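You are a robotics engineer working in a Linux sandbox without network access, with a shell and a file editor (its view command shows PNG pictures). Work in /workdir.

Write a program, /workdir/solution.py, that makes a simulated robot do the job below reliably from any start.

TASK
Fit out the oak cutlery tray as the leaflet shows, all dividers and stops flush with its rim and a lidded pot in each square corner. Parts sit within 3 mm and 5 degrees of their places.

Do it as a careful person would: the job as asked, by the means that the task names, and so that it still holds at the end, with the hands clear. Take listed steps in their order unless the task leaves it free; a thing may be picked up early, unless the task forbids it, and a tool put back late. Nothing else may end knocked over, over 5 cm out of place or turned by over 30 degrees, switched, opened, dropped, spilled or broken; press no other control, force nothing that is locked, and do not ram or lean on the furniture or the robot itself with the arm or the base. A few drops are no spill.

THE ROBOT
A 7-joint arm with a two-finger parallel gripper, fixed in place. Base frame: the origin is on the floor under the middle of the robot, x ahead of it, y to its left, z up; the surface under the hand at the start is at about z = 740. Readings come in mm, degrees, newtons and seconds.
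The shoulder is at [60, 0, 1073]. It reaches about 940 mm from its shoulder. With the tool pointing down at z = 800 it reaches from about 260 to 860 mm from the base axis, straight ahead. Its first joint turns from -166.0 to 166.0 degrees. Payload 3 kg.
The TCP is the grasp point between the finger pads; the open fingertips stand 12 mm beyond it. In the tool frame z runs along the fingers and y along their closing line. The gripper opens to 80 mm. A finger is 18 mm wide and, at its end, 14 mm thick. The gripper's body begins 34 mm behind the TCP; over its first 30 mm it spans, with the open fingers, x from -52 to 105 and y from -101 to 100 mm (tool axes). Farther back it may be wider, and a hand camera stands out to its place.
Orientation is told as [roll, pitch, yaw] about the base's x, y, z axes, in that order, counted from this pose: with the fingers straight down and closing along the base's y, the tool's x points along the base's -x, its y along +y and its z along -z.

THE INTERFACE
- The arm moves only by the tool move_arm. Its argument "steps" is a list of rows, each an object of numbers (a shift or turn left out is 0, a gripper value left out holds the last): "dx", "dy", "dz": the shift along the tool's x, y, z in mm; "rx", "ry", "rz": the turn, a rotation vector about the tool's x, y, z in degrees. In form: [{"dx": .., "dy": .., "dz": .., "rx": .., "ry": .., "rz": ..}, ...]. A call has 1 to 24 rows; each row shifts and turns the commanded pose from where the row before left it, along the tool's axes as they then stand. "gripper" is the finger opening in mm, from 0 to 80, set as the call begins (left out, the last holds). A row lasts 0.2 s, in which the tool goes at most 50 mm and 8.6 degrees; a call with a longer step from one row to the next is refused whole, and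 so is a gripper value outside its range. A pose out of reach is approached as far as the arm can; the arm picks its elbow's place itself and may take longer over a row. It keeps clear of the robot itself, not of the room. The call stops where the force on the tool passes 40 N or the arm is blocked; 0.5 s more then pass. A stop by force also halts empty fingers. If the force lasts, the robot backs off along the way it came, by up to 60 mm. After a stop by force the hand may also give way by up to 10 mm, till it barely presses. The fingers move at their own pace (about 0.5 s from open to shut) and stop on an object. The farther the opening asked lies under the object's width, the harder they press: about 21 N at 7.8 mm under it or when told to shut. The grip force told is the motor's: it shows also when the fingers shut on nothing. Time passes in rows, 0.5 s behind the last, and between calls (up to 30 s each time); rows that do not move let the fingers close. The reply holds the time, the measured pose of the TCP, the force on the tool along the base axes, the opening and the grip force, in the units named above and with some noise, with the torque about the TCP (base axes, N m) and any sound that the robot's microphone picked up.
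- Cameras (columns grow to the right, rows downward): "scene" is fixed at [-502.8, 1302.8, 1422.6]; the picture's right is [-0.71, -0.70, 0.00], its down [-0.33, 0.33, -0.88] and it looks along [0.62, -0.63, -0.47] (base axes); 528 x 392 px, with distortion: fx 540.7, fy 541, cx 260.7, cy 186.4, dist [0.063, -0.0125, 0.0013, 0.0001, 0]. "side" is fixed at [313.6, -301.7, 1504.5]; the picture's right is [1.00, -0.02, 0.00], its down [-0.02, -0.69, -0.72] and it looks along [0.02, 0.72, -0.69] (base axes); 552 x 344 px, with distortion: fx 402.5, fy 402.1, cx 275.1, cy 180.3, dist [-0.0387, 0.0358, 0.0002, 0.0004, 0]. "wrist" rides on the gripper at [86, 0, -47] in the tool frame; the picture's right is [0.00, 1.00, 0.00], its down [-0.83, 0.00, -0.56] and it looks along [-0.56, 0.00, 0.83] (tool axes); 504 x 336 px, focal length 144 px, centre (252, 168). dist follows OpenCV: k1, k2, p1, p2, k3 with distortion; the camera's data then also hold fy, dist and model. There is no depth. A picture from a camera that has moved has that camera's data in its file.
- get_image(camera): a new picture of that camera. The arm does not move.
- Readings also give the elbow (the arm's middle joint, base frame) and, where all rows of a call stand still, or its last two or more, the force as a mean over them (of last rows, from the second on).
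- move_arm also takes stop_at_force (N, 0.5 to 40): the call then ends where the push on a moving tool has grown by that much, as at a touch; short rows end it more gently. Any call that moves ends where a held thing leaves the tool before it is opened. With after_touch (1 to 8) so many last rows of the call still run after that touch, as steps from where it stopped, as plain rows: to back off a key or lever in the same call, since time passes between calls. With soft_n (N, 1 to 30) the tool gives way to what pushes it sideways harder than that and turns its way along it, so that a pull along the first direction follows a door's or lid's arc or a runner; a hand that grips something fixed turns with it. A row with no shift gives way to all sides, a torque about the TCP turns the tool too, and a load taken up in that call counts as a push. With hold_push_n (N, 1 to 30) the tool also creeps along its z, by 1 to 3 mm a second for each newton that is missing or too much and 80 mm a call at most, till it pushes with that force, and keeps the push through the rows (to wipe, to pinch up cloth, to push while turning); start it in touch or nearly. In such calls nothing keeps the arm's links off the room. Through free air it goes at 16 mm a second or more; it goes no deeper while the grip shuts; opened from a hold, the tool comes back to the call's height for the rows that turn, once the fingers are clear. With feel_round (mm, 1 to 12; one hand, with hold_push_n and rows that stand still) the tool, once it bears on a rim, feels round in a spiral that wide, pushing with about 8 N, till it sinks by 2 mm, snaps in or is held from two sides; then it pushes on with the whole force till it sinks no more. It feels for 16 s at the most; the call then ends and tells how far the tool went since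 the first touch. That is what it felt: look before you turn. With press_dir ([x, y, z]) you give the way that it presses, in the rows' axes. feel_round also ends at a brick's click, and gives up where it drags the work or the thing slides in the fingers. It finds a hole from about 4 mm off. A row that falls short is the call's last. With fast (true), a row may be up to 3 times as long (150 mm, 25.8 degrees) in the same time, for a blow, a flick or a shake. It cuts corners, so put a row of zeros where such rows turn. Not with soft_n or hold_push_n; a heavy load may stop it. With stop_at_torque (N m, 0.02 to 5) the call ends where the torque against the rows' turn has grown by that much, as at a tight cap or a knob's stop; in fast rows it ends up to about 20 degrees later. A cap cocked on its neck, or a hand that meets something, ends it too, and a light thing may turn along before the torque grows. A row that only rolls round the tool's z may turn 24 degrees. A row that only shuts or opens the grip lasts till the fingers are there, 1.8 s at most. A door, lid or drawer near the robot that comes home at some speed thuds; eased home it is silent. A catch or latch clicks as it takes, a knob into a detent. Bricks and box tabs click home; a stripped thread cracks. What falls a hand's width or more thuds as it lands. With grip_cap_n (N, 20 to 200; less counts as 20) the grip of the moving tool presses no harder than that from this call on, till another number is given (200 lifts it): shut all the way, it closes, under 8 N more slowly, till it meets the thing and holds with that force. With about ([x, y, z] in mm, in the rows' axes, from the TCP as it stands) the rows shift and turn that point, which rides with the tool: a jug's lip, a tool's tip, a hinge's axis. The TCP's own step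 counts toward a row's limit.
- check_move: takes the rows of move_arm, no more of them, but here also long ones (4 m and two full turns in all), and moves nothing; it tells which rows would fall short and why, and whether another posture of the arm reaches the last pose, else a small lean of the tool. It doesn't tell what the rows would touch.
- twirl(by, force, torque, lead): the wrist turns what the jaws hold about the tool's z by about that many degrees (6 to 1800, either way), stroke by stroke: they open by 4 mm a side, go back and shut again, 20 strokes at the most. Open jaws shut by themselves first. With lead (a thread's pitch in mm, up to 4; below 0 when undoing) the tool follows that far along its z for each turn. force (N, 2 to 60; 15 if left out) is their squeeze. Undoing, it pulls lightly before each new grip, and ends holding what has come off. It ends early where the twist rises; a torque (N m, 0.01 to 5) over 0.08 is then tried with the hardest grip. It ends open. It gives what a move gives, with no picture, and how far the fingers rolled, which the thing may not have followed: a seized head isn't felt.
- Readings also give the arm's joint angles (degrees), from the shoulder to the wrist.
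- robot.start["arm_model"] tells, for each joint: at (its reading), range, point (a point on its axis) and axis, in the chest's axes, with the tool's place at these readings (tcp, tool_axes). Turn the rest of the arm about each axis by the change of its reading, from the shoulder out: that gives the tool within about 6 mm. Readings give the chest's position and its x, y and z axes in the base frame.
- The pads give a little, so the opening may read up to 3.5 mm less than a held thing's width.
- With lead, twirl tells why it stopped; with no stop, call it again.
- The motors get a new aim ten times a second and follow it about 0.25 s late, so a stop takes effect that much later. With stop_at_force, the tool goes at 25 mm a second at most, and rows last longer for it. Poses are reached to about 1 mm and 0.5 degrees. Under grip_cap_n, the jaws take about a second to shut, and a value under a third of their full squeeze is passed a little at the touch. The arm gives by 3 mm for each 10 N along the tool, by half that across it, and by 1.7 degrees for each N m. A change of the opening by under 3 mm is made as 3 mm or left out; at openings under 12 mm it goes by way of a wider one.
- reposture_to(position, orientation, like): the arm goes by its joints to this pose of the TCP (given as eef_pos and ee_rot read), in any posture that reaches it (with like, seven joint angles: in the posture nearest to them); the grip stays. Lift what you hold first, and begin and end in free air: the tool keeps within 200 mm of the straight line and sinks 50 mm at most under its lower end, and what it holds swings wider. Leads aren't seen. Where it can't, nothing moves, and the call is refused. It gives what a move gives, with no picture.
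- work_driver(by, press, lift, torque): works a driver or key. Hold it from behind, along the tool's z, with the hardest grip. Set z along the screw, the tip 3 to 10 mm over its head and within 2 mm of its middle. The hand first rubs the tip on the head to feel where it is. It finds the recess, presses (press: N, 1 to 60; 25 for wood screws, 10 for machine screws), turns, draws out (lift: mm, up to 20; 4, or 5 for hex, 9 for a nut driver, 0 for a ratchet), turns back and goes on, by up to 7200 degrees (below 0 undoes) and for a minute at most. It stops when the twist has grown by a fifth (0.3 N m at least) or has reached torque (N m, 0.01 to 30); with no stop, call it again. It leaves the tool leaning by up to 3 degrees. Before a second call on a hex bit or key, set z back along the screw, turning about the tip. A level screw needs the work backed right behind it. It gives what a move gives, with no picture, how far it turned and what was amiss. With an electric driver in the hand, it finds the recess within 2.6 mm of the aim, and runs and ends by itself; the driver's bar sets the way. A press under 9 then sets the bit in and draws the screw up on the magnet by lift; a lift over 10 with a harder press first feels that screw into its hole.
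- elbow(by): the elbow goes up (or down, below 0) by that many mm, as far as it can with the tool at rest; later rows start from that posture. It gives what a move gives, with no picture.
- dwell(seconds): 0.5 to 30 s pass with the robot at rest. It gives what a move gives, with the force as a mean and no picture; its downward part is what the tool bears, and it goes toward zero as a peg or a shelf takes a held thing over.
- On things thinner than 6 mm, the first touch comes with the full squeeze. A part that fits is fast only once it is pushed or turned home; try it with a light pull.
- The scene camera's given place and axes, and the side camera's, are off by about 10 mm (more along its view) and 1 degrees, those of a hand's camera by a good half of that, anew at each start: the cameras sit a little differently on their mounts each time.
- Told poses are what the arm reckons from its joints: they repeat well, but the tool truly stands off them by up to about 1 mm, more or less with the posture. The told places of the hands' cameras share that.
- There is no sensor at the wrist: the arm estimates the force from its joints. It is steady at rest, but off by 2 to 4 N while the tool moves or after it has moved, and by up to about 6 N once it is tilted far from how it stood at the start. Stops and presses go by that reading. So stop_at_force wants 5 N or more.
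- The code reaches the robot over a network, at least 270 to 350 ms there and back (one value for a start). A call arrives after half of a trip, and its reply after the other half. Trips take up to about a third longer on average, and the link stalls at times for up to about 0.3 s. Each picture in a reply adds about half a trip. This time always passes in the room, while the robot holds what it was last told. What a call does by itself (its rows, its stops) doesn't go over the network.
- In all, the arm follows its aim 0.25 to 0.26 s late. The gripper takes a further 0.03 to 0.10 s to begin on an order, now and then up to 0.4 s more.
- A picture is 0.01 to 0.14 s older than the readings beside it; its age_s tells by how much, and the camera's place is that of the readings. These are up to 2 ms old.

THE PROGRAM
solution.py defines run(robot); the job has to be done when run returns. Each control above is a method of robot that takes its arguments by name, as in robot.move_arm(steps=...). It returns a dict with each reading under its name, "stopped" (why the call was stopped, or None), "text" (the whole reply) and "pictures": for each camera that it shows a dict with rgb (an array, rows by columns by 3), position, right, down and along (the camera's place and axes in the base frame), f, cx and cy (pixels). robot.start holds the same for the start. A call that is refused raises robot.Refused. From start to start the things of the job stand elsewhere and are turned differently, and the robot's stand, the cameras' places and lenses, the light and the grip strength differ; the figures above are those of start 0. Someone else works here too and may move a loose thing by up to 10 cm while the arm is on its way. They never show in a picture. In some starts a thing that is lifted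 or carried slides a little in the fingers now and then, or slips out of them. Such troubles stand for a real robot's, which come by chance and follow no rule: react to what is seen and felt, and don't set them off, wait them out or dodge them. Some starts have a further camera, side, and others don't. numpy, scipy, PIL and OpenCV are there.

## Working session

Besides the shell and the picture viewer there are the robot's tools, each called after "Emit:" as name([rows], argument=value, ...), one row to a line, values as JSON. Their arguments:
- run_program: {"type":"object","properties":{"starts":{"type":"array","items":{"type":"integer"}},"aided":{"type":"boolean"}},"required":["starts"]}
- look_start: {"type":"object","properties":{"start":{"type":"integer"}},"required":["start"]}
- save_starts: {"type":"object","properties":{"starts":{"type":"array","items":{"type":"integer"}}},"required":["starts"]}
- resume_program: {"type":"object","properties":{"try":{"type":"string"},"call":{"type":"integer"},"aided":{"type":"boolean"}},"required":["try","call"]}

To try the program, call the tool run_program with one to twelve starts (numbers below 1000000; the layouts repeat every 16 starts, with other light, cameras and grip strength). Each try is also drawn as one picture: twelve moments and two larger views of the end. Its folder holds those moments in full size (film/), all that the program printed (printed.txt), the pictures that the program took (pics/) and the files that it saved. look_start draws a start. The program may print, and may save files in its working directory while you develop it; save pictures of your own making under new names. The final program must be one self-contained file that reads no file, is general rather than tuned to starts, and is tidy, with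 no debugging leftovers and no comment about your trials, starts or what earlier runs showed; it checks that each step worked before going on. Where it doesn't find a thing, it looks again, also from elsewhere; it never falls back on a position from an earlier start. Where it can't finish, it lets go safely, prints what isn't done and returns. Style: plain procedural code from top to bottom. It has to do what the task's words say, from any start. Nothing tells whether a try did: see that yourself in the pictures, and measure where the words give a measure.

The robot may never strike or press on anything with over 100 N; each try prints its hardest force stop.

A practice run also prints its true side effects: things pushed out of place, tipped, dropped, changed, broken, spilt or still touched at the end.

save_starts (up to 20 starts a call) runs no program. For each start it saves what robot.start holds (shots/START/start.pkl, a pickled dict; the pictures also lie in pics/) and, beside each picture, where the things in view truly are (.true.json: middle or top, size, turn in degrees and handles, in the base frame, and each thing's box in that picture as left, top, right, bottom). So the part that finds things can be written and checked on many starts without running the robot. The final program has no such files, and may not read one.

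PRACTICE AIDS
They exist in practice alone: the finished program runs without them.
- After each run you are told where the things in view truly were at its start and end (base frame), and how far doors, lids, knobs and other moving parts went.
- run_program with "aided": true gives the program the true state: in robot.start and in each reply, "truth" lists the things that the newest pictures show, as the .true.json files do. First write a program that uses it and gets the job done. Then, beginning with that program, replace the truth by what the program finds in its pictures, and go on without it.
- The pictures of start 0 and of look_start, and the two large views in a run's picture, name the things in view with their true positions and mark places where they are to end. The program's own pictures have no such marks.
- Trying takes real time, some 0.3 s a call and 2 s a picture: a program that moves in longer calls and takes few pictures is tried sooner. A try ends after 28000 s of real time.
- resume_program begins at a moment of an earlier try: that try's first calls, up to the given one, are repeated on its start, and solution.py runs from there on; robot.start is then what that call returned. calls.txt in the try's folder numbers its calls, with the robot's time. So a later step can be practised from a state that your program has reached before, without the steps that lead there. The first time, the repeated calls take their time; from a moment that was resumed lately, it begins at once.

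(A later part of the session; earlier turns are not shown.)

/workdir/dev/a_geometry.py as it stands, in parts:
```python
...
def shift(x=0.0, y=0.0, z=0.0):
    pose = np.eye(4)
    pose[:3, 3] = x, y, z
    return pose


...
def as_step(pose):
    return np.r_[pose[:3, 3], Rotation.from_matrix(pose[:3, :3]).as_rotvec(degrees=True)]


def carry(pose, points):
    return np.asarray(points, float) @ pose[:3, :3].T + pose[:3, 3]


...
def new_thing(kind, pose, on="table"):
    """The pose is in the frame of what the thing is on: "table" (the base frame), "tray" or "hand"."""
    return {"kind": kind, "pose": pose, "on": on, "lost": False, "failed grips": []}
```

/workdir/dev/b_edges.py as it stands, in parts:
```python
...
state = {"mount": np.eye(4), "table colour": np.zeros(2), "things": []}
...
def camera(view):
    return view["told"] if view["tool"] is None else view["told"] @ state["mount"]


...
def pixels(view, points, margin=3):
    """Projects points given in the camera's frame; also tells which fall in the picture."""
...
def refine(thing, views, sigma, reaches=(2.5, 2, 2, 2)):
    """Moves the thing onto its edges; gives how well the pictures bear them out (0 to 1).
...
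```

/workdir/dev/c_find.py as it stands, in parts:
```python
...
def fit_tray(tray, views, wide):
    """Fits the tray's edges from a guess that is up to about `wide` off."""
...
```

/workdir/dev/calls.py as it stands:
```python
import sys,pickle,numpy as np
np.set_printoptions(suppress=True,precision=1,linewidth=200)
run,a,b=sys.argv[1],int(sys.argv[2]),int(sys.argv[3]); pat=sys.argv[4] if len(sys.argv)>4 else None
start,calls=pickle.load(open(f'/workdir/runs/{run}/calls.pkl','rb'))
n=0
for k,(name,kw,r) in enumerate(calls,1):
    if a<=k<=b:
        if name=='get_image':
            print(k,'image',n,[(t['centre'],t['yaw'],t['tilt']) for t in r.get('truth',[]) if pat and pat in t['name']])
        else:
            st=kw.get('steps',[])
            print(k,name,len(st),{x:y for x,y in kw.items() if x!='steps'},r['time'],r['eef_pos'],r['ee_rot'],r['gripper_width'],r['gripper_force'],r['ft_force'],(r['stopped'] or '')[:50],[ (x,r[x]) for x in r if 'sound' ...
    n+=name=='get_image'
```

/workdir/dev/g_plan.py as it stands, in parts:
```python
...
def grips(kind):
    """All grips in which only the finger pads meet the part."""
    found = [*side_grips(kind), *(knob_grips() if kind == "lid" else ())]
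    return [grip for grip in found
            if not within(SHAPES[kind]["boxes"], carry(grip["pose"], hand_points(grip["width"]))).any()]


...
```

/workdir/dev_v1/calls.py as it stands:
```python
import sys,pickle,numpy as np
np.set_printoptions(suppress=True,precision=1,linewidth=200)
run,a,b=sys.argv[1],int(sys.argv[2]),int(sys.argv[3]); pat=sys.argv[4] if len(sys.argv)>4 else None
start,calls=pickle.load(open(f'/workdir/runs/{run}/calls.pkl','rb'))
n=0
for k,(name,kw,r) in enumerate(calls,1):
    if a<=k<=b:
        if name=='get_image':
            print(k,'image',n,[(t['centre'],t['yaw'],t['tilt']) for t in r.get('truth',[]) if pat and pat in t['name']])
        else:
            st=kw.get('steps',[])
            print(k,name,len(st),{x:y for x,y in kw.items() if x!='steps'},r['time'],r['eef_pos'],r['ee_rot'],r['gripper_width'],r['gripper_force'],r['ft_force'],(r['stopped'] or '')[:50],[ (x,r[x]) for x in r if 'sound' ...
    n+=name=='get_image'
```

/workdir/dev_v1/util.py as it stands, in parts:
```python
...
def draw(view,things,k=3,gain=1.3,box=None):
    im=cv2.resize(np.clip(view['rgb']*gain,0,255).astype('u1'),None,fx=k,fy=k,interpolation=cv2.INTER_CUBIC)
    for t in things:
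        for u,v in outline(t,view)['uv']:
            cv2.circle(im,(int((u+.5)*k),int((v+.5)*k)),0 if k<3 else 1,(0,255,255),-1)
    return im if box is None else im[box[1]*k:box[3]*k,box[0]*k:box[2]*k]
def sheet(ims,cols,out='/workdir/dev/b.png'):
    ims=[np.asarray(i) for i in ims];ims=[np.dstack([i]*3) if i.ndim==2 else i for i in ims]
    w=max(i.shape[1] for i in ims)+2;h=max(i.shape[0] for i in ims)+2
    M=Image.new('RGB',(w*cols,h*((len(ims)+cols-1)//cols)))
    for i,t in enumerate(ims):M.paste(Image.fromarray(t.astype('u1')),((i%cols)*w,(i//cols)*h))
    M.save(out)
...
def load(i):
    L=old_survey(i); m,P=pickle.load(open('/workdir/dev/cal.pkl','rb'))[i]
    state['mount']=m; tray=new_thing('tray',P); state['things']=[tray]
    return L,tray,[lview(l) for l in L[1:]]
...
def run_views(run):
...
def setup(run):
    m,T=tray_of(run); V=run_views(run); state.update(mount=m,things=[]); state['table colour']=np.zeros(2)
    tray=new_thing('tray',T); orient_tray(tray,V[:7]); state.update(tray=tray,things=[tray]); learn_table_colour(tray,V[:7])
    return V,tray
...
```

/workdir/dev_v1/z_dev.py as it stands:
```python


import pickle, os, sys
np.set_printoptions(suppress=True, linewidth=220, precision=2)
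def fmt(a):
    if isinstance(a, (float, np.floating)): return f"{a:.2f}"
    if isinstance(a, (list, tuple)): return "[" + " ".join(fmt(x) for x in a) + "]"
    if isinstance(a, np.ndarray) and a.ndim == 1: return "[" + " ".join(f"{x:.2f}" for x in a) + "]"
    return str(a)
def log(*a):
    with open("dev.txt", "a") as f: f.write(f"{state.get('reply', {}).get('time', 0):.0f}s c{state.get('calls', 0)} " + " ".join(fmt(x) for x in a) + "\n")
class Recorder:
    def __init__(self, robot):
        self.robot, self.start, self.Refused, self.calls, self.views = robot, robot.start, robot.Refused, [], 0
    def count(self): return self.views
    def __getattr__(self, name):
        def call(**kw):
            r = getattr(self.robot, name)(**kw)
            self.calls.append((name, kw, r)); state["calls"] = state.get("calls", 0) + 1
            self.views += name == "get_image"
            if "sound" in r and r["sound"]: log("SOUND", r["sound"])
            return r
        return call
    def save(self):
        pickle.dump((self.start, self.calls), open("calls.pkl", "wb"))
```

```bash
cd /workdir/dev; python3 calls.py 013_start5 84 116 cross | cut -c1-200; echo; awk '/pre-grasp cross/{n++} n==2{print} /seated/{if(n==2)exit}' ../runs/013_start5/dev.txt | cut -c1-170; grep -h -E "seated" ../runs/013_start*/dev.txt | cut -c1-120 | sort -k4,4 -s | awk '{$1="";$3="";print}'
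```

```text
84 move_arm 1 {} 162.4 [334.3, 617.1, 840.4] [0.0, 0.0, 135.1] 8.0 38.5 [-0.4, -2.2, -0.1]  []
85 dwell 0 {'seconds': 0.5} 163.7 [333.8, 617.1, 839.9] [0.0, 0.0, 135.2] 8.0 39.0 [-0.8, -1.4, 0.3]  []
86 image 26 [([333.0, 617.0, 829.0], 135.0, 0)]
87 move_arm 3 {} 168.6 [333.7, 618.6, 827.6] [0.5, -0.6, 135.1] 8.0 39.4 [-1.5, -0.5, -0.4]  []
88 move_arm 4 {'stop_at_force': 8} 170.2 [334.3, 618.1, 816.6] [0.4, -1.4, 135.1] 8.0 39.1 [1.0, -3.6, 4.9]  []
89 dwell 0 {'seconds': 0.5} 171.6 [334.3, 618.0, 816.4] [0.4, -1.3, 135.1] 8.0 38.9 [0.9, -3.5, 4.6]  []
90 image 27 [([334.0, 618.0, 805.0], 135.0, 2)]
91 move_arm 3 {} 173.6 [333.0, 618.6, 845.1] [0.5, -0.6, 135.2] 8.0 39.3 [-0.7, -1.6, -0.8]  []
92 move_arm 4 {} 175.3 [353.2, 599.3, 849.2] [0.8, 0.2, 135.1] 8.0 39.6 [-1.0, -1.9, -1.5]  []
93 dwell 0 {'seconds': 0.5} 176.7 [353.1, 599.4, 849.1] [0.8, 0.2, 135.1] 8.0 39.0 [-1.0, -1.9, -1.5]  []
94 image 28 [([353.0, 600.0, 838.0], 135.0, 1)]
95 move_arm 2 {} 178.4 [330.8, 604.1, 844.1] [0.7, 0.2, 135.1] 8.0 38.7 [0.9, -1.9, 0.2]  []
96 dwell 0 {'seconds': 0.5} 179.7 [330.6, 604.2, 844.4] [0.7, 0.2, 135.1] 8.0 39.3 [-0.4, -1.3, 0.1]  []
97 image 29 [([330.0, 605.0, 833.0], 135.0, 1)]
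98 move_arm 1 {} 181.2 [332.7, 618.7, 839.8] [0.7, 0.2, 135.1] 8.0 39.2 [0.0, -0.9, 1.9]  []
99 dwell 0 {'seconds': 0.5} 182.5 [333.0, 618.4, 839.3] [0.8, 0.2, 135.1] 8.0 38.6 [-0.1, -1.1, 1.6]  []
100 image 30 [([333.0, 619.0, 828.0], 135.0, 1)]
101 move_arm 3 {} 187.6 [333.1, 618.2, 827.2] [0.4, 0.4, 135.1] 8.0 38.9 [0.4, -0.4, -0.8]  []
102 move_arm 1 {} 188.6 [333.7, 616.1, 829.5] [0.4, 0.4, 134.1] 8.0 39.0 [-0.5, -0.7, -0.3]  []
103 move_arm 3 {} 190.0 [333.7, 618.2, 827.2] [0.7, 0.3, 135.0] 8.0 39.2 [0.1, -1.5, 0.5]  []
104 move_arm 1 {} 191.0 [334.0, 615.9, 829.0] [0.7, 0.3, 133.9] 8.0 39.6 [0.9, -0.8, -0.7]  []
105 move_arm 3 {} 192.4 [333.6, 618.7, 826.2] [0.7, 0.3, 134.9] 8.0 39.1 [0.7, -2.1, -0.6]  []
106 move_arm 1 {} 193.5 [334.1, 615.7, 828.4] [0.7, 0.3, 133.9] 8.0 39.2 [0.2, 1.4, -1.0]  []
107 move_arm 3 {} 194.9 [334.2, 618.0, 826.2] [0.7, 0.3, 134.9] 8.0 38.9 [0.3, -1.2, 1.3]  []
108 move_arm 1 {} 196.0 [334.2, 615.7, 828.3] [0.7, 0.3, 133.9] 8.0 38.7 [0.0, 0.9, 1.1]  []
109 move_arm 3 {} 197.5 [333.8, 617.8, 826.4] [0.7, 0.3, 134.9] 8.0 39.1 [-1.8, -0.5, 1.9]  []
110 move_arm 1 {} 198.6 [334.0, 615.6, 828.9] [0.7, 0.3, 134.1] 8.0 39.1 [-0.4, -1.2, 0.9]  []
111 move_arm 3 {} 200.0 [333.9, 618.5, 826.6] [0.7, 0.3, 135.1] 8.0 39.1 [-0.7, -1.7, -0.1]  []
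112 move_arm 4 {'stop_at_force': 8} 201.6 [334.8, 618.1, 815.9] [0.7, -0.6, 135.2] 8.0 39.2 [1.3, -4.3, 5.5]  []
113 dwell 0 {'seconds': 0.5} 202.9 [334.8, 618.1, 815.8] [0.7, -0.5, 135.2] 8.0 38.5 [1.5, -4.3, 5.3]  []
114 image 31 [([334.0, 619.0, 805.0], 135.0, 2)]
115 move_arm 4 {} 205.1 [333.9, 618.9, 844.7] [0.7, 0.3, 135.1] 8.0 39.1 [-1.2, -2.8, -0.3]  []
116 move_arm 4 {} 206.8 [353.6, 598.7, 848.9] [0.6, 1.4, 135.1] 8.0 38.8 [-0.4, 1.5, 0.6]  []

395s c240 pre-grasp cross 58 0.50 [1.63 0.46 -0.79 -0.11 -0.06 0.06]
400s c243 gripped 8.00 [0.87 0.24 0.14 0.29 0.17 -0.19]
418s c254    tray 0.53 [0.10 -0.04 0.28 -0.00 0.21 0.01]
418s c254    fits [[0.43 [-0.18 -0.24 -0.15]] [0.42 [-2.36 0.67 0.37]]]
418s c254 hover cross 61 0.43 [-0.18 0.00 -0.24 -0.30 -0.15 0.08]
432s c263 settle 4 [0.07 0.23 0.48]
435s c266    fits [[0.37 [-0.08 0.00 0.14]] [0.33 [-0.05 0.03 0.09]]]
435s c266 down 62 0.37 [0.40 0.70 1.70] 36.00 [36.68 36.67 35.38 35.37]
440s c269    fits [[0.40 [0.01 0.02 -0.02]] [0.36 [0.02 0.03 -0.02]]]
440s c269 down 63 0.40 [1.60 -0.30 0.40] 1.00 [2.14 2.15 0.95 0.96]
459s c278    tray 0.60 [-0.30 -0.38 -0.15 0.07 0.02 -0.00]
459s c278 seated cross 65 0.51 [-0.87 -0.95 0.11 0.03] 0.44
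 c112  cross 30 0.51 [0.15 0.10 -0.63 -0.68] 0.49
 c112  cross 30 0.37 [1.26 1.21 0.38 0.33] 0.44
 c125  cross 35 0.48 [-2.82 -2.73 2.89 2.97] 0.36
 c192  cross 47 0.51 [-1.81 -1.78 0.29 0.31] 0.59
 c144  cross 37 0.65 [-0.11 -0.15 -1.62 -1.66] 0.41
 c278  cross 65 0.51 [-0.87 -0.95 0.11 0.03] 0.44
 c128  cross 30 0.58 [-0.62 -0.65 -0.25 -0.28] 0.73
 c271  left 59 0.58 [0.08 0.11 1.45 1.48] 0.30
 c244  left 54 0.45 [0.32 0.39 1.20 1.28] 0.49
 c325  left 76 0.53 [-0.07 -0.06 1.60 1.61] 0.38
 c258  left 61 0.59 [-0.21 -0.15 1.54 1.61] 0.61
 c420  left 94 0.53 [-0.27 -0.24 0.56 0.59] 0.22
 c236  left 54 0.60 [0.15 0.26 0.53 0.64] 0.25
 c569  lid 120 0.58 [-0.96 -1.37 0.91 0.50] 0.47
 c598  lid 127 0.52 [-3.14 -2.45 0.50 1.19] 0.85
 c535  lid 121 0.63 [-0.24 -0.54 3.37 3.07] 0.57
 c674  lid 151 0.58 [1.17 0.49 0.84 0.16] 0.48
 c749  lid 167 0.46 [1.12 0.39 -0.93 -1.65] 1.22
 c507  lid 109 0.59 [0.47 -0.32 -0.11 -0.90] 1.27
 c560  lid 121 0.60 [0.09 1.10 0.36 1.37] 0.49
 c147  plain 38 0.59 [0.17 0.19 0.70 0.73] 0.05
 c199  plain 46 0.62 [0.32 0.40 1.18 1.26] 0.24
 c151  plain 38 0.49 [0.10 0.13 0.71 0.74] 0.44
 c193  plain 46 0.52 [0.33 0.35 1.06 1.08] 0.56
 c227  plain 55 0.53 [0.04 0.06 1.63 1.64] 0.24
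 c269  plain 63 0.53 [0.05 0.07 1.96 1.98] 0.61
 c181  plain 45 0.66 [0.14 0.15 0.94 0.95] 0.65
 c225  plain 53 0.66 [0.17 0.20 1.63 1.66] 0.78
 c315  plain 73 0.55 [-0.42 -0.36 0.74 0.80] 0.51
 c363  plain 81 0.54 [-0.27 -0.18 0.68 0.76] 0.49
 c161  plain 38 0.64 [-0.22 -0.19 0.89 0.93] 0.42
 c199  plain 46 0.64 [-0.14 -0.11 0.58 0.61] 0.49
 c460  pot 96 0.54 [0.63 0.37 0.89 0.62] 0.65
 c501  pot 104 0.54 [1.53 1.26 1.77 1.51] 1.04
 c813  pot 175 0.32 [3.89 11.79 9.79 17.68] 1.02
 c525  pot 116 0.45 [-1.54 -0.32 2.74 3.96] 0.33
 c582  pot 128 0.42 [3.80 -0.57 4.20 -0.17] 0.31
 c647  pot 140 0.38 [0.06 -0.48 -1.38 -1.92] 0.69
 c681  pot 148 0.47 [1.15 2.25 1.08 2.18] 0.42
 c438  pot 102 0.57 [-0.26 0.21 -0.46 0.02] 0.29
 c502  pot 114 0.54 [0.51 2.08 0.32 1.89] 0.46
 c610  pot 136 0.45 [-0.73 -0.53 -0.00 0.20] 0.51
 c641  pot 144 0.49 [0.72 0.42 1.37 1.07] 0.75
 c438  pot 94 0.51 [-0.22 0.68 0.23 1.12] 0.69
 c472  pot 102 0.60 [0.22 0.59 -0.49 -0.12] 1.36
 c328  right 72 0.58 [0.18 0.24 0.60 0.66] 0.26
 c484  right 102 0.47 [0.30 0.32 1.21 1.22] 0.55
 c367  right 84 0.53 [0.24 0.25 1.59 1.60] 0.39
 c291  right 69 0.61 [0.48 0.50 0.79 0.81] 0.77
 c479  right 107 0.52 [-0.50 -0.49 0.50 0.51] 0.58
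 c282  right 62 0.59 [0.13 0.17 0.46 0.50] 0.47
 c381  stop 80 0.58 [-0.23 -0.19 -0.30 -0.26] 0.44
 c417  stop 88 0.54 [-0.94 -0.94 -0.99 -0.98] 0.12
 c523  stop 110 0.49 [0.60 0.64 -1.04 -1.00] 0.58
 c623  stop 133 0.48 [1.89 1.87 0.16 0.14] 0.25
 c404  stop 92 0.53 [0.79 0.84 -1.42 -1.36] 0.65
 c488  stop 108 0.49 [0.99 1.04 -0.84 -0.78] 0.30
 c343  stop 82 0.68 [-1.43 -1.42 -1.29 -1.28] 0.33
 c402  stop 94 0.58 [1.21 1.18 -0.65 -0.68] 0.28
 c533  stop 120 0.53 [-0.77 -0.84 1.02 0.95] 0.54
 c569  stop 128 0.49 [0.30 0.33 -1.55 -1.52] 0.16
 c337  stop 74 0.60 [1.35 1.37 -0.63 -0.61] 0.37
 c397  stop 86 0.60 [1.83 1.87 1.77 1.81] 0.23
```

```bash
cd /workdir/dev; cat > t.py <<'E'
exec(open('util.py').read())
V,tray=setup('013_start5')
sheet([cv2.resize(np.clip(V[i]['rgb'][:200,150:354]*1.3,0,255),None,fx=2.5,fy=2.5,interpolation=cv2.INTER_CUBIC).clip(0,255) for i in (24,25,26,27,61,62)],3)
E
python3 t.py
```

```text
Traceback (most recent call last):
  File "/workdir/dev/t.py", line 2, in <module>
    V,tray=setup('013_start5')
           ~~~~~^^^^^^^^^^^^^^
  File "<string>", line 62, in setup
  File "<string>", line 59, in tray_of
ValueError: could not convert string to float: '[0.60'
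```

View /workdir/dev/b.png

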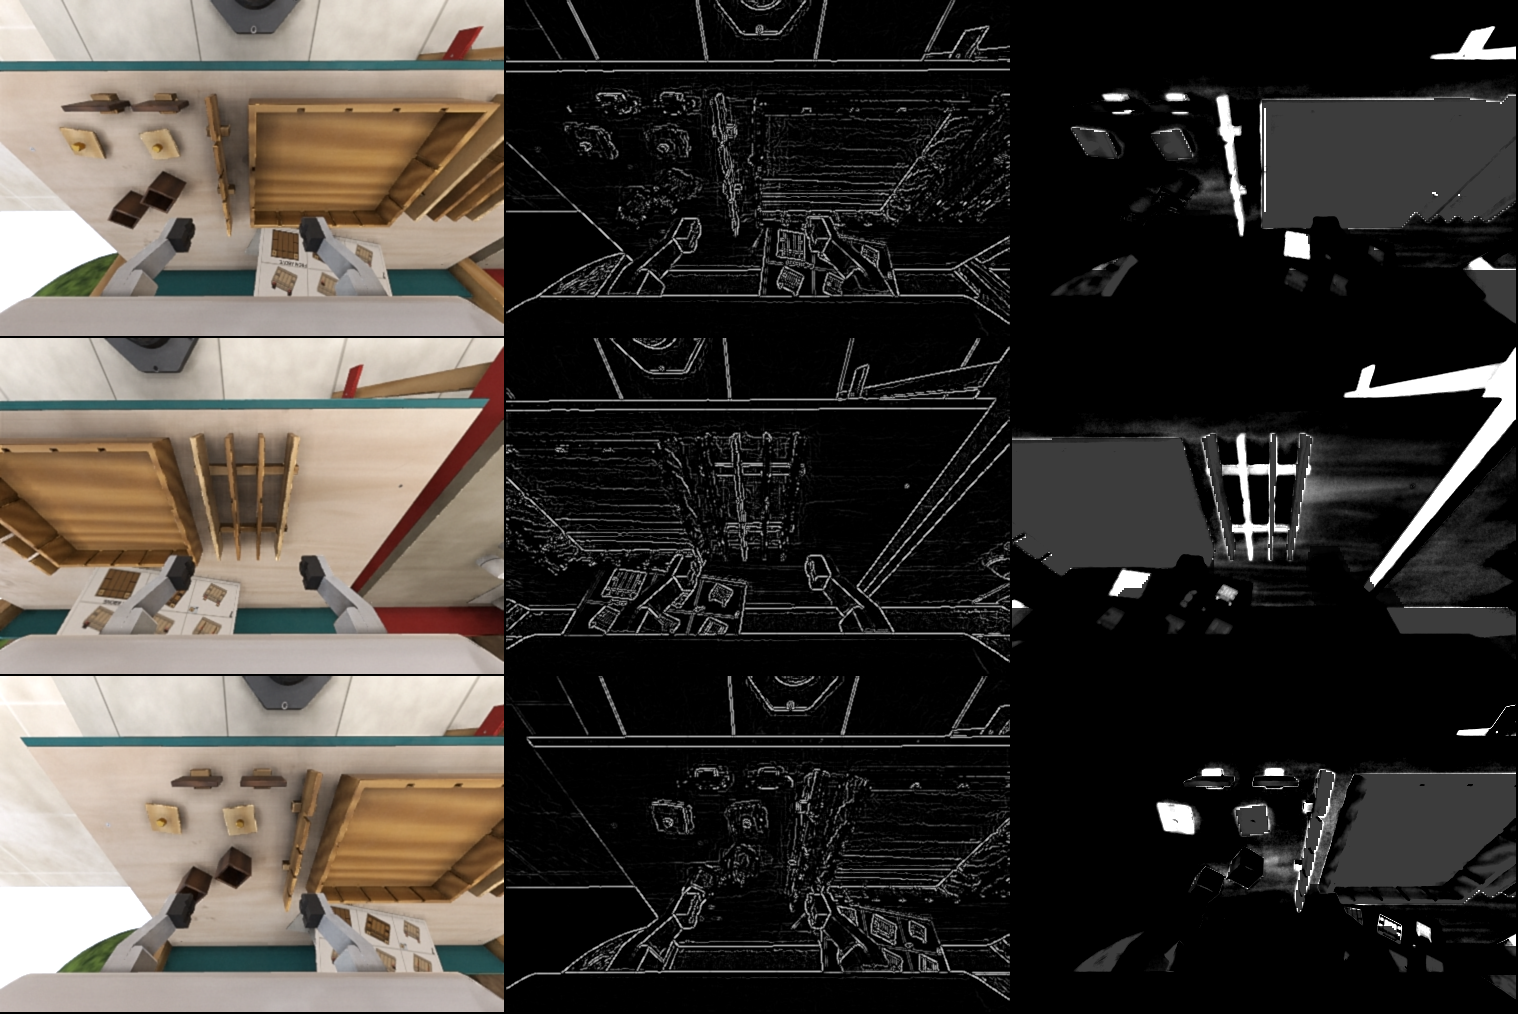

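```bash
cd /workdir/dev; sed -i "s/r'c\\\\d+ tray '/r'c\\\\d+ tray [0-9]'/" util.py; grep -n "def tray_of" -A2 util.py; python3 t.py
```

```text
57:def tray_of(run):
58-    l=[x for x in open(f'/workdir/runs/{run}/dev.txt') if re.search(r'c\d+ tray [0-9]',x)][-1]
59-    a=[np.array(g.split(),float) for g in re.findall(r'\[([^\]]*)\]',l)]
```

View /workdir/dev/b.png

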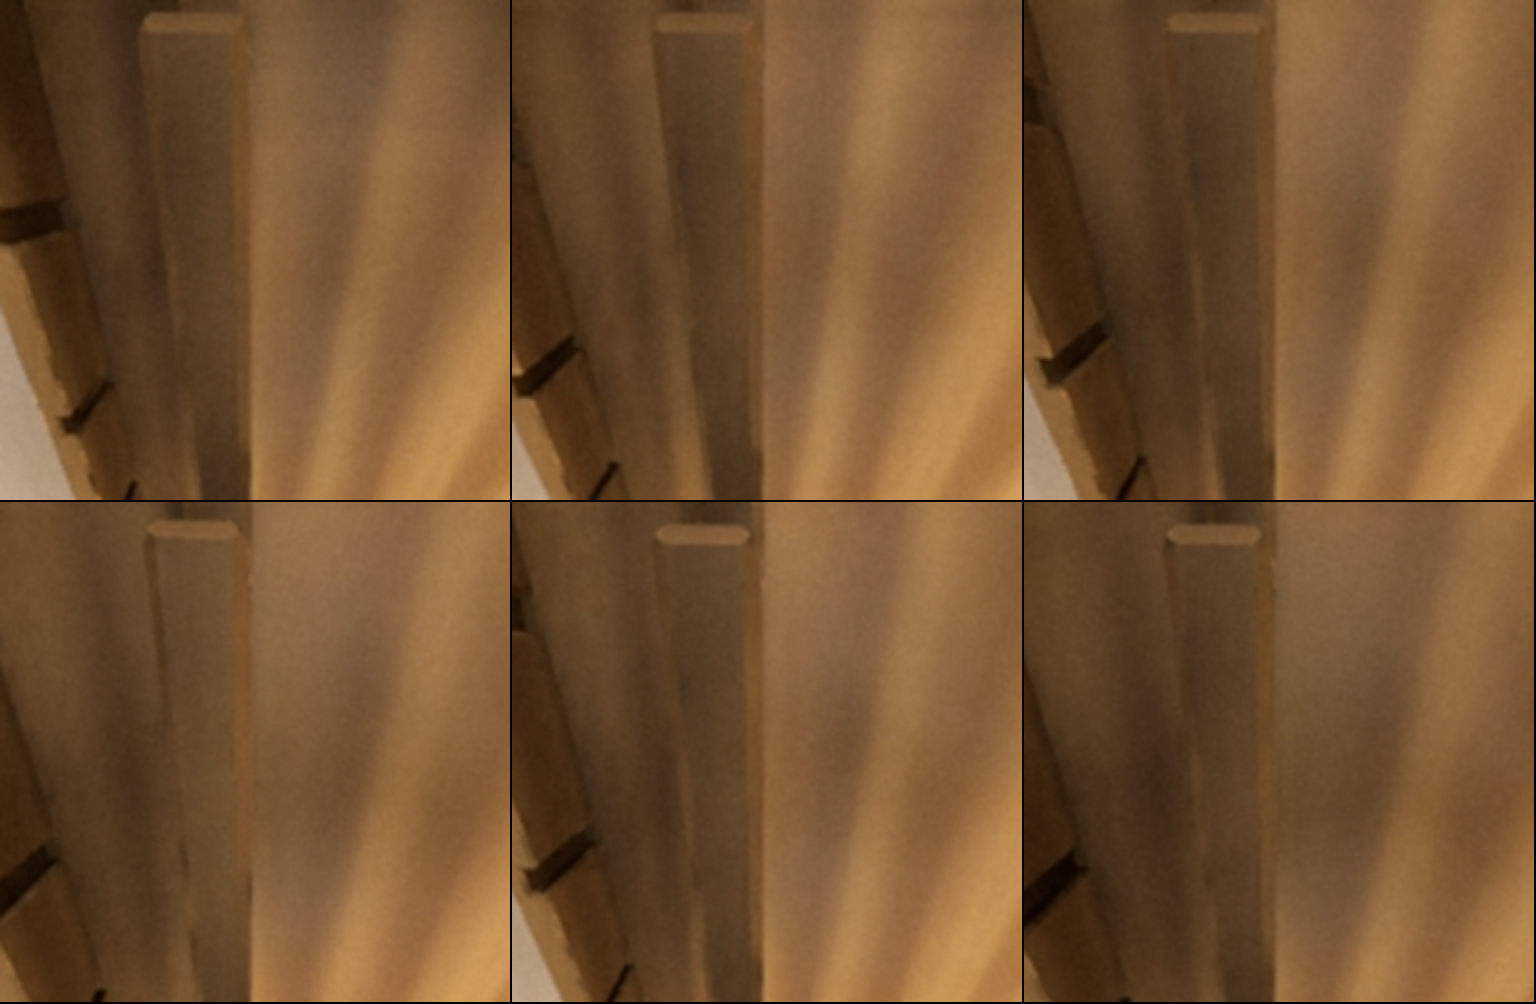

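```bash
cd /workdir/dev; grep -h -m1 "hover cross" ../runs/01[0-3]_start*/dev.txt; grep -h -E "c[0-9]+ tray [0-9]" ../runs/013*/dev.txt; cat > t.py <<'E'
exec(open('util.py').read())
V,tray=setup('013_start5')
v=V[26]; print(v['focal'],v['centre'],v['dist'])
fit_tray(tray,V[24:27],4)
g=[g for g in grips('cross') if g['final'] and g['cost']==0][0]
ims=[]
for dx in (0,-1,-2.06):
  p=new_thing('cross',inv(g['pose'])@shift(dx,0,0.3),'hand'); p['width']=8; state['things']=[tray,p]
  s=refine(p,V[24:27],(0.01,1,2,0.3,1,0.3),(2,1.5,1.5,1.5)); print(s,as_step(g['pose']@p['pose']))
  ims.append(draw(v,[p],k=4,box=(190,0,314,300),gain=1.6))
sheet(ims,3)
E
python3 t.py
```

```text
165s c82 hover cross 25 0.47 [0.06 -0.55 1.00 0.05 -0.10 0.06] 0.57 [-0.06 0.12 0.02 -0.05 -0.07 0.03]
169s c87 hover cross 27 0.54 [-1.10 0.03 1.00 -0.05 -0.26 0.04] 0.54 [0.21 0.50 0.19 -0.06 0.10 0.02]
165s c87 hover cross 27 0.26 [-0.65 0.13 -0.73 0.25 1.02 -0.05] 0.49 [0.15 0.34 -0.11 -0.19 0.13 0.06]
169s c87 hover cross 27 0.66 [-0.01 0.01 0.03 0.00 -0.03 0.01] 0.66 [0.09 0.17 0.20 -0.01 0.06 0.01]
163s c87 hover cross 27 0.71 [-0.03 0.12 -0.01 0.13 0.02 0.02] 0.66 [0.26 0.02 0.15 0.02 0.05 0.05]
170s c86 hover cross 26 0.59 [0.40 -0.13 0.08 -0.05 -0.06 -0.01]
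164s c86 hover cross 26 0.41 [-0.24 0.27 -0.63 0.14 -0.13 0.07]
210s c107 hover cross 31 0.50 [-0.07 0.07 0.72 -0.08 0.20 -0.45]
217s c108 hover cross 33 0.59 [-0.07 0.03 -0.45 0.06 -0.01 0.11]
164s c86 hover cross 26 0.46 [-2.06 -0.10 0.81 -0.57 0.46 -0.03]
166s c86 hover cross 26 0.49 [-0.03 -0.16 -0.04 -0.09 -0.09 -0.01]
43s c21 tray 0.59 1.00 [4.07 -3.43 -11.24 -0.12 -0.09 0.08] [286.00 498.29 740.00 0.00 0.00 135.05]
40s c21 tray 0.49 1.00 [1.46 -3.17 0.32 -0.13 0.52 0.38] [654.42 49.93 740.00 0.00 0.00 89.98]
40s c21 tray 0.54 1.00 [-2.55 -1.28 -6.89 -0.12 0.18 0.57] [357.19 568.54 740.00 0.00 0.00 134.96]
42s c21 tray 0.30 0.00 [-2.60 22.64 -2.03 1.52 1.04 0.11] [553.84 -411.85 740.00 0.00 0.00 45.39]
90s c43 tray 0.63 1.00 [1.07 2.75 -18.64 0.15 0.26 0.06] [569.55 -427.00 740.00 0.00 0.00 44.97]
41s c21 tray 0.55 1.00 [4.80 1.09 0.12 -0.61 0.01 -0.41] [285.89 569.13 740.00 0.00 0.00 135.02]
41s c21 tray 0.61 1.00 [-5.39 -4.10 2.79 -0.37 0.65 -0.47] [286.23 498.49 740.00 0.00 0.00 135.06]
[143.6 143.6] [251.5 167.5] None
0.3805948950491208 [-0.    0.   -0.51 -0.36 -0.07  0.06]
0.40948975025950723 [-1.   -0.04 -0.12 -0.45  0.16 -0.  ]
0.41431106863256234 [-2.06 -0.1   0.3  -0.55  0.41 -0.04]
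```

View /workdir/dev/b.png

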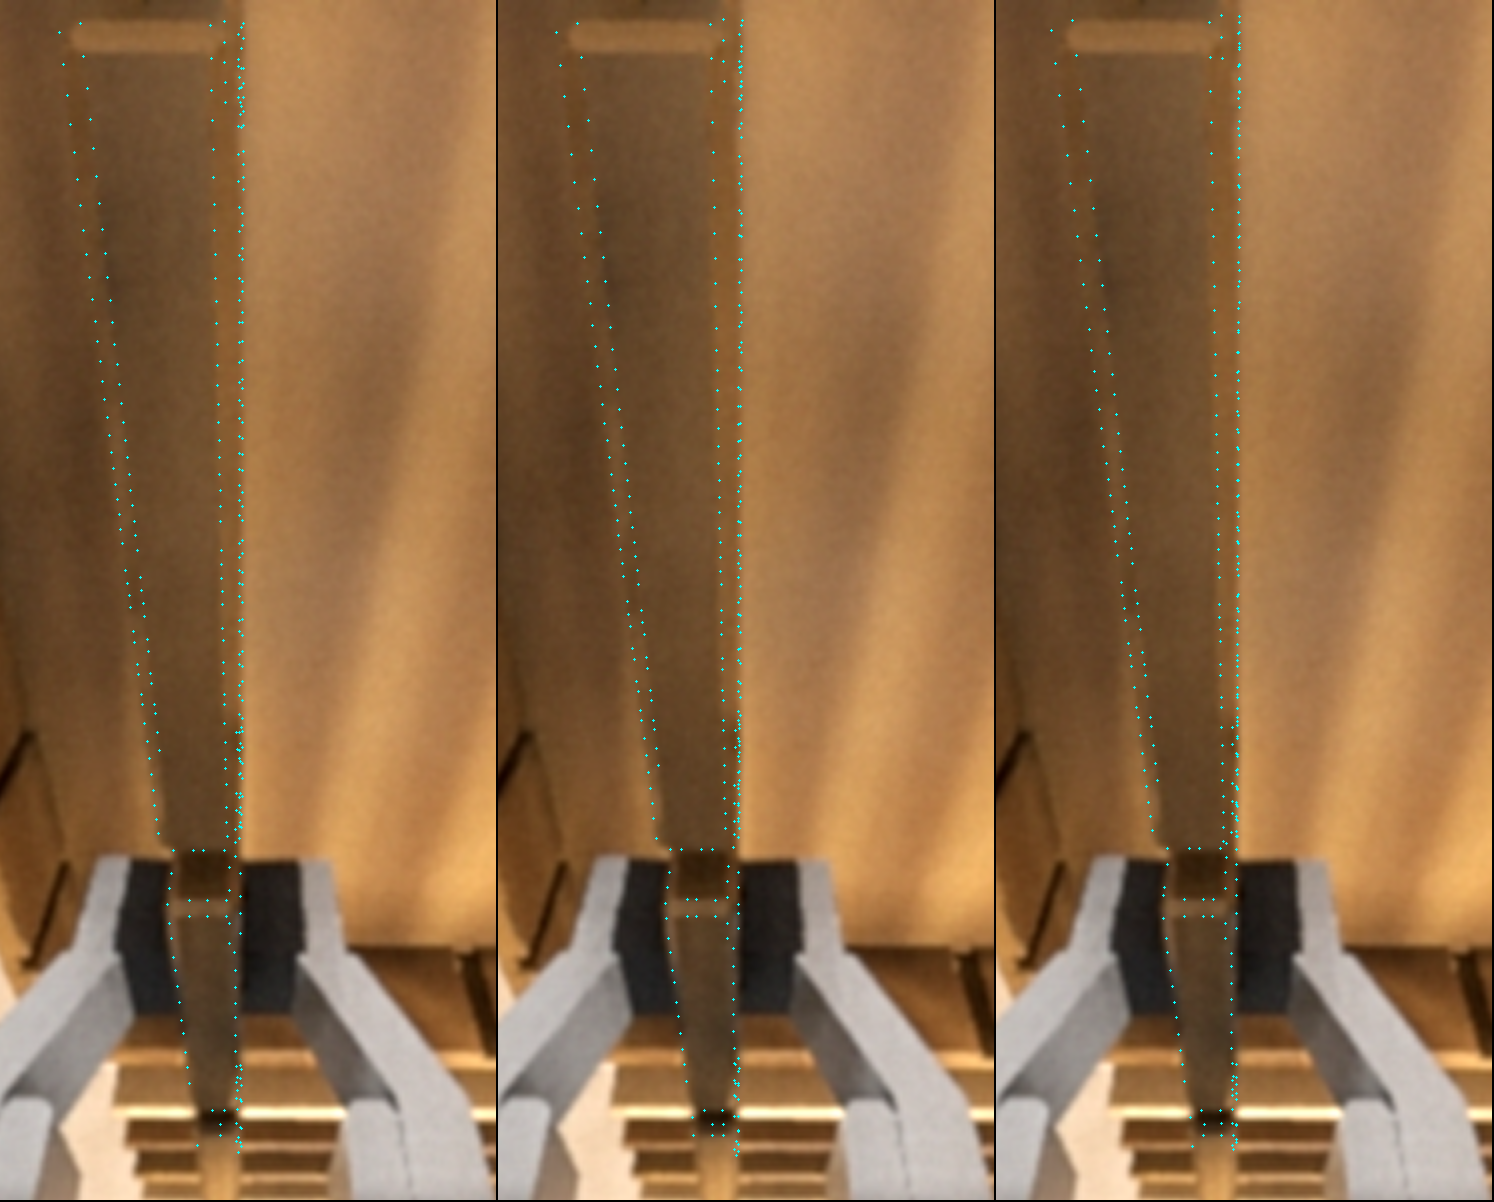

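```bash
cd /workdir/dev; python3 calls.py 013_start1 258 400 housed | grep -E "image|stop_at" | cut -c1-200 | head -44; grep -h -E "down [0-9]" ../runs/013_start1/dev.txt | head -9;  grep -h -E "down [0-9]" ../runs/013_start1/dev.txt | sed -n '19,24p'
```

```text
260 image 58 [([655.0, 148.0, 768.0], -90.0, 0), ([655.0, -49.0, 827.0], -90.0, 0)]
276 move_arm 4 {'stop_at_force': 8} 461.5 [590.5, -49.0, 813.5] [0.0, -0.6, 0.2] 8.1 32.2 [-1.6, 1.4, 1.0]  []
278 image 59 [([655.0, 148.0, 768.0], -90.0, 0), ([656.0, -49.0, 806.0], -90.0, 2)]
282 image 60 [([655.0, 148.0, 768.0], -90.0, 0), ([628.0, -48.0, 838.0], -90.0, 0)]
285 image 61 [([655.0, 148.0, 768.0], -90.0, 0), ([648.0, -36.0, 833.0], -90.0, 0)]
288 image 62 [([655.0, 148.0, 768.0], -90.0, 0), ([656.0, -48.0, 827.0], -90.0, 0)]
306 move_arm 4 {'stop_at_force': 8} 498.3 [590.9, -49.2, 812.2] [0.1, 1.9, 0.0] 8.1 32.2 [-1.2, 1.3, -1.1]  []
308 image 63 [([655.0, 148.0, 768.0], -90.0, 0), ([656.0, -49.0, 801.0], -90.0, 1)]
309 move_arm 12 {'stop_at_force': 8} 503.7 [591.3, -49.0, 778.2] [0.1, 1.5, 0.1] 8.1 32.0 [-0.1, 3.4, -0.3] stopped in row 12: the force on the tool changed b []
311 image 64 [([656.0, 148.0, 768.0], -90.0, 0), ([656.0, -49.0, 768.0], -90.0, 0)]
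315 image 65 [([656.0, 148.0, 768.0], -90.0, 0), ([628.0, -48.0, 835.0], -90.0, 1)]
318 image 66 [([656.0, 148.0, 768.0], -90.0, 0), ([648.0, -36.0, 829.0], -90.0, 1)]
321 image 67 [([656.0, 148.0, 768.0], -90.0, 0), ([656.0, -48.0, 824.0], -90.0, 1)]
329 move_arm 5 {'stop_at_force': 12} 529.3 [590.3, -49.0, 812.7] [0.5, 1.5, 0.2] 8.1 31.8 [0.9, 1.2, -2.3]  []
331 image 68 [([656.0, 148.0, 768.0], -90.0, 0), ([655.0, -49.0, 802.0], -90.0, 1)]
332 move_arm 12 {'stop_at_force': 12} 534.4 [591.3, -48.7, 778.1] [0.5, 1.3, 0.1] 8.1 32.0 [0.2, -0.3, -0.4]  []
334 image 69 [([656.0, 148.0, 768.0], -90.0, 0), ([656.0, -49.0, 768.0], -90.0, 1)]
338 image 70 [([656.0, 148.0, 768.0], -90.0, 0), ([628.0, -48.0, 835.0], -90.0, 1)]
341 image 71 [([656.0, 148.0, 768.0], -90.0, 0), ([648.0, -37.0, 830.0], -90.0, 1)]
344 image 72 [([656.0, 148.0, 768.0], -90.0, 0), ([656.0, -48.0, 824.0], -90.0, 1)]
350 move_arm 4 {'stop_at_force': 12} 557.2 [590.8, -48.6, 812.8] [0.2, 0.8, -0.1] 8.1 32.1 [-4.2, -0.5, 1.3]  []
352 image 73 [([656.0, 148.0, 768.0], -90.0, 0), ([656.0, -49.0, 805.0], -90.0, 2)]
353 move_arm 12 {'stop_at_force': 12} 562.2 [592.4, -48.6, 788.5] [0.2, 0.8, 0.3] 8.1 31.5 [1.0, 0.0, 0.3] stopped in row 11: the force on the tool changed b []
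355 image 74 [([657.0, 148.0, 768.0], -90.0, 0), ([658.0, -48.0, 790.0], -90.0, 9)]
359 image 75 [([657.0, 148.0, 768.0], -90.0, 0), ([629.0, -48.0, 842.0], -90.0, 0)]
362 image 76 [([657.0, 148.0, 768.0], -90.0, 0), ([649.0, -37.0, 833.0], -90.0, 0)]
365 image 77 [([657.0, 148.0, 768.0], -90.0, 0), ([656.0, -48.0, 826.0], -90.0, 0)]
369 move_arm 5 {'stop_at_force': 20} 582.7 [591.6, -48.2, 812.8] [0.1, 10.9, 0.3] 8.1 32.2 [2.6, -2.7, -1.4]  []
371 image 78 [([657.0, 148.0, 768.0], -90.0, 0), ([657.0, -48.0, 802.0], -90.0, 1)]
372 move_arm 12 {'stop_at_force': 20} 587.7 [591.8, -47.9, 777.8] [0.1, 10.5, 0.3] 8.1 31.9 [1.1, 0.7, 1.3]  []
374 image 79 [([657.0, 149.0, 768.0], -90.0, 0), ([657.0, -48.0, 768.0], -90.0, 0)]
378 image 80 [([656.0, 149.0, 768.0], -90.0, 0), ([630.0, -47.0, 840.0], -90.0, 2)]
381 image 81 [([656.0, 149.0, 768.0], -90.0, 0), ([649.0, -36.0, 830.0], -90.0, 2)]
384 image 82 [([656.0, 149.0, 768.0], -90.0, 0), ([657.0, -47.0, 824.0], -90.0, 2)]
392 move_arm 4 {'stop_at_force': 20} 612.7 [592.1, -48.2, 811.2] [0.4, 10.4, 0.3] 8.1 32.1 [0.5, 2.1, -1.1]  []
394 image 83 [([656.0, 149.0, 768.0], -90.0, 0), ([657.0, -48.0, 801.0], -90.0, 1)]
395 move_arm 12 {'stop_at_force': 20} 617.8 [592.0, -48.0, 777.6] [0.4, 9.9, 0.3] 8.1 32.6 [-1.8, -0.6, 0.8]  []
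397 image 84 [([656.0, 149.0, 768.0], -90.0, 0), ([657.0, -48.0, 768.0], -90.0, 0)]
183s c100 down 27 0.39 [0.10 0.10 -1.20] 36.00 [35.82 35.83 35.84 35.85]
188s c103 down 28 0.49 [2.00 0.30 -1.50] 1.00 [1.63 1.62 1.20 1.19]
248s c140 down 35 0.59 [-0.70 1.00 -0.60] 36.00 [36.15 36.20 35.23 35.28]
253s c143 down 36 0.63 [0.90 1.60 -1.70] 1.00 [1.62 1.66 4.79 4.83]
315s c182 down 43 0.60 [0.20 1.20 -1.30] 36.00 [36.60 36.61 34.25 34.25]
320s c185 down 44 0.64 [0.50 1.30 -2.30] 1.00 [2.00 2.00 0.57 0.57]
392s c233 down 51 0.55 [1.60 0.40 -0.80] 36.00 [37.35 37.35 36.93 36.93]
397s c236 down 52 0.62 [1.40 0.10 1.00] 1.00 [1.27 1.26 4.56 4.55]
463s c278 down 59 0.50 [-1.70 1.30 0.90] 36.00 [34.27 34.25 41.55 41.53]
619s c397 down 84 0.61 [-0.90 1.40 0.00] 1.00 [1.59 1.58 6.60 6.59]
748s c473 down 99 0.54 [-0.20 0.60 -0.80] 36.00 [36.19 36.22 35.37 35.39]
754s c476 down 100 0.59 [2.70 0.40 -0.70] 1.00 [2.29 2.29 5.36 5.36]
809s c511 down 107 0.43 [0.40 0.40 -1.70] 36.00 [36.21 36.21 36.25 36.25]
814s c514 down 108 0.55 [1.60 1.60 0.10] 1.00 [1.78 1.77 1.48 1.47]
1021s c611 down 130 0.45 [1.40 1.00 -0.70] 36.00 [35.94 35.93 36.23 36.22]
```

```bash
cd /workdir/dev; cat >> util.py <<'E'
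def snap(run,k):
    V=run_views(run); S=pickle.load(open(f'/workdir/runs/{run}/snapshots.pkl','rb'))
    st,part,ns=S[k]; state.update(st); return part,[V[n] for n in ns],V
def crop(view,point,half=45,k=4,gain=1.6,things=(),gamma=1.0):
    u,v=pixels(view,carry(inv(camera(view)),[point]))[0][0].round().astype(int)
    im=draw(view,things,k=k,gain=gain)
    im=np.pad(im,((half*k,half*k),(half*k,half*k),(0,0)))
    u=np.clip(u,0,503);v=np.clip(v,0,335)
    return (255*(im[v*k:(v+2*half)*k,u*k:(u+2*half)*k]/255)**gamma).astype('u1')
E
cat > t.py <<'E'
exec(open('util.py').read())
ims=[]
for k,c in ((3,(745,-330,768)),(4,(557,503,768)),(5,(605,-322,768)),(7,(757,183,774))):
    part,views,V=snap('013_start1',k); print(part['kind'],views[0]['n'])
    ims+=[crop(v,c,half=45,k=4,gamma=0.7) for v in views]
sheet(ims,4)
E
python3 t.py
```

```text
pot 135
pot 147
pot 155
pot 176
```

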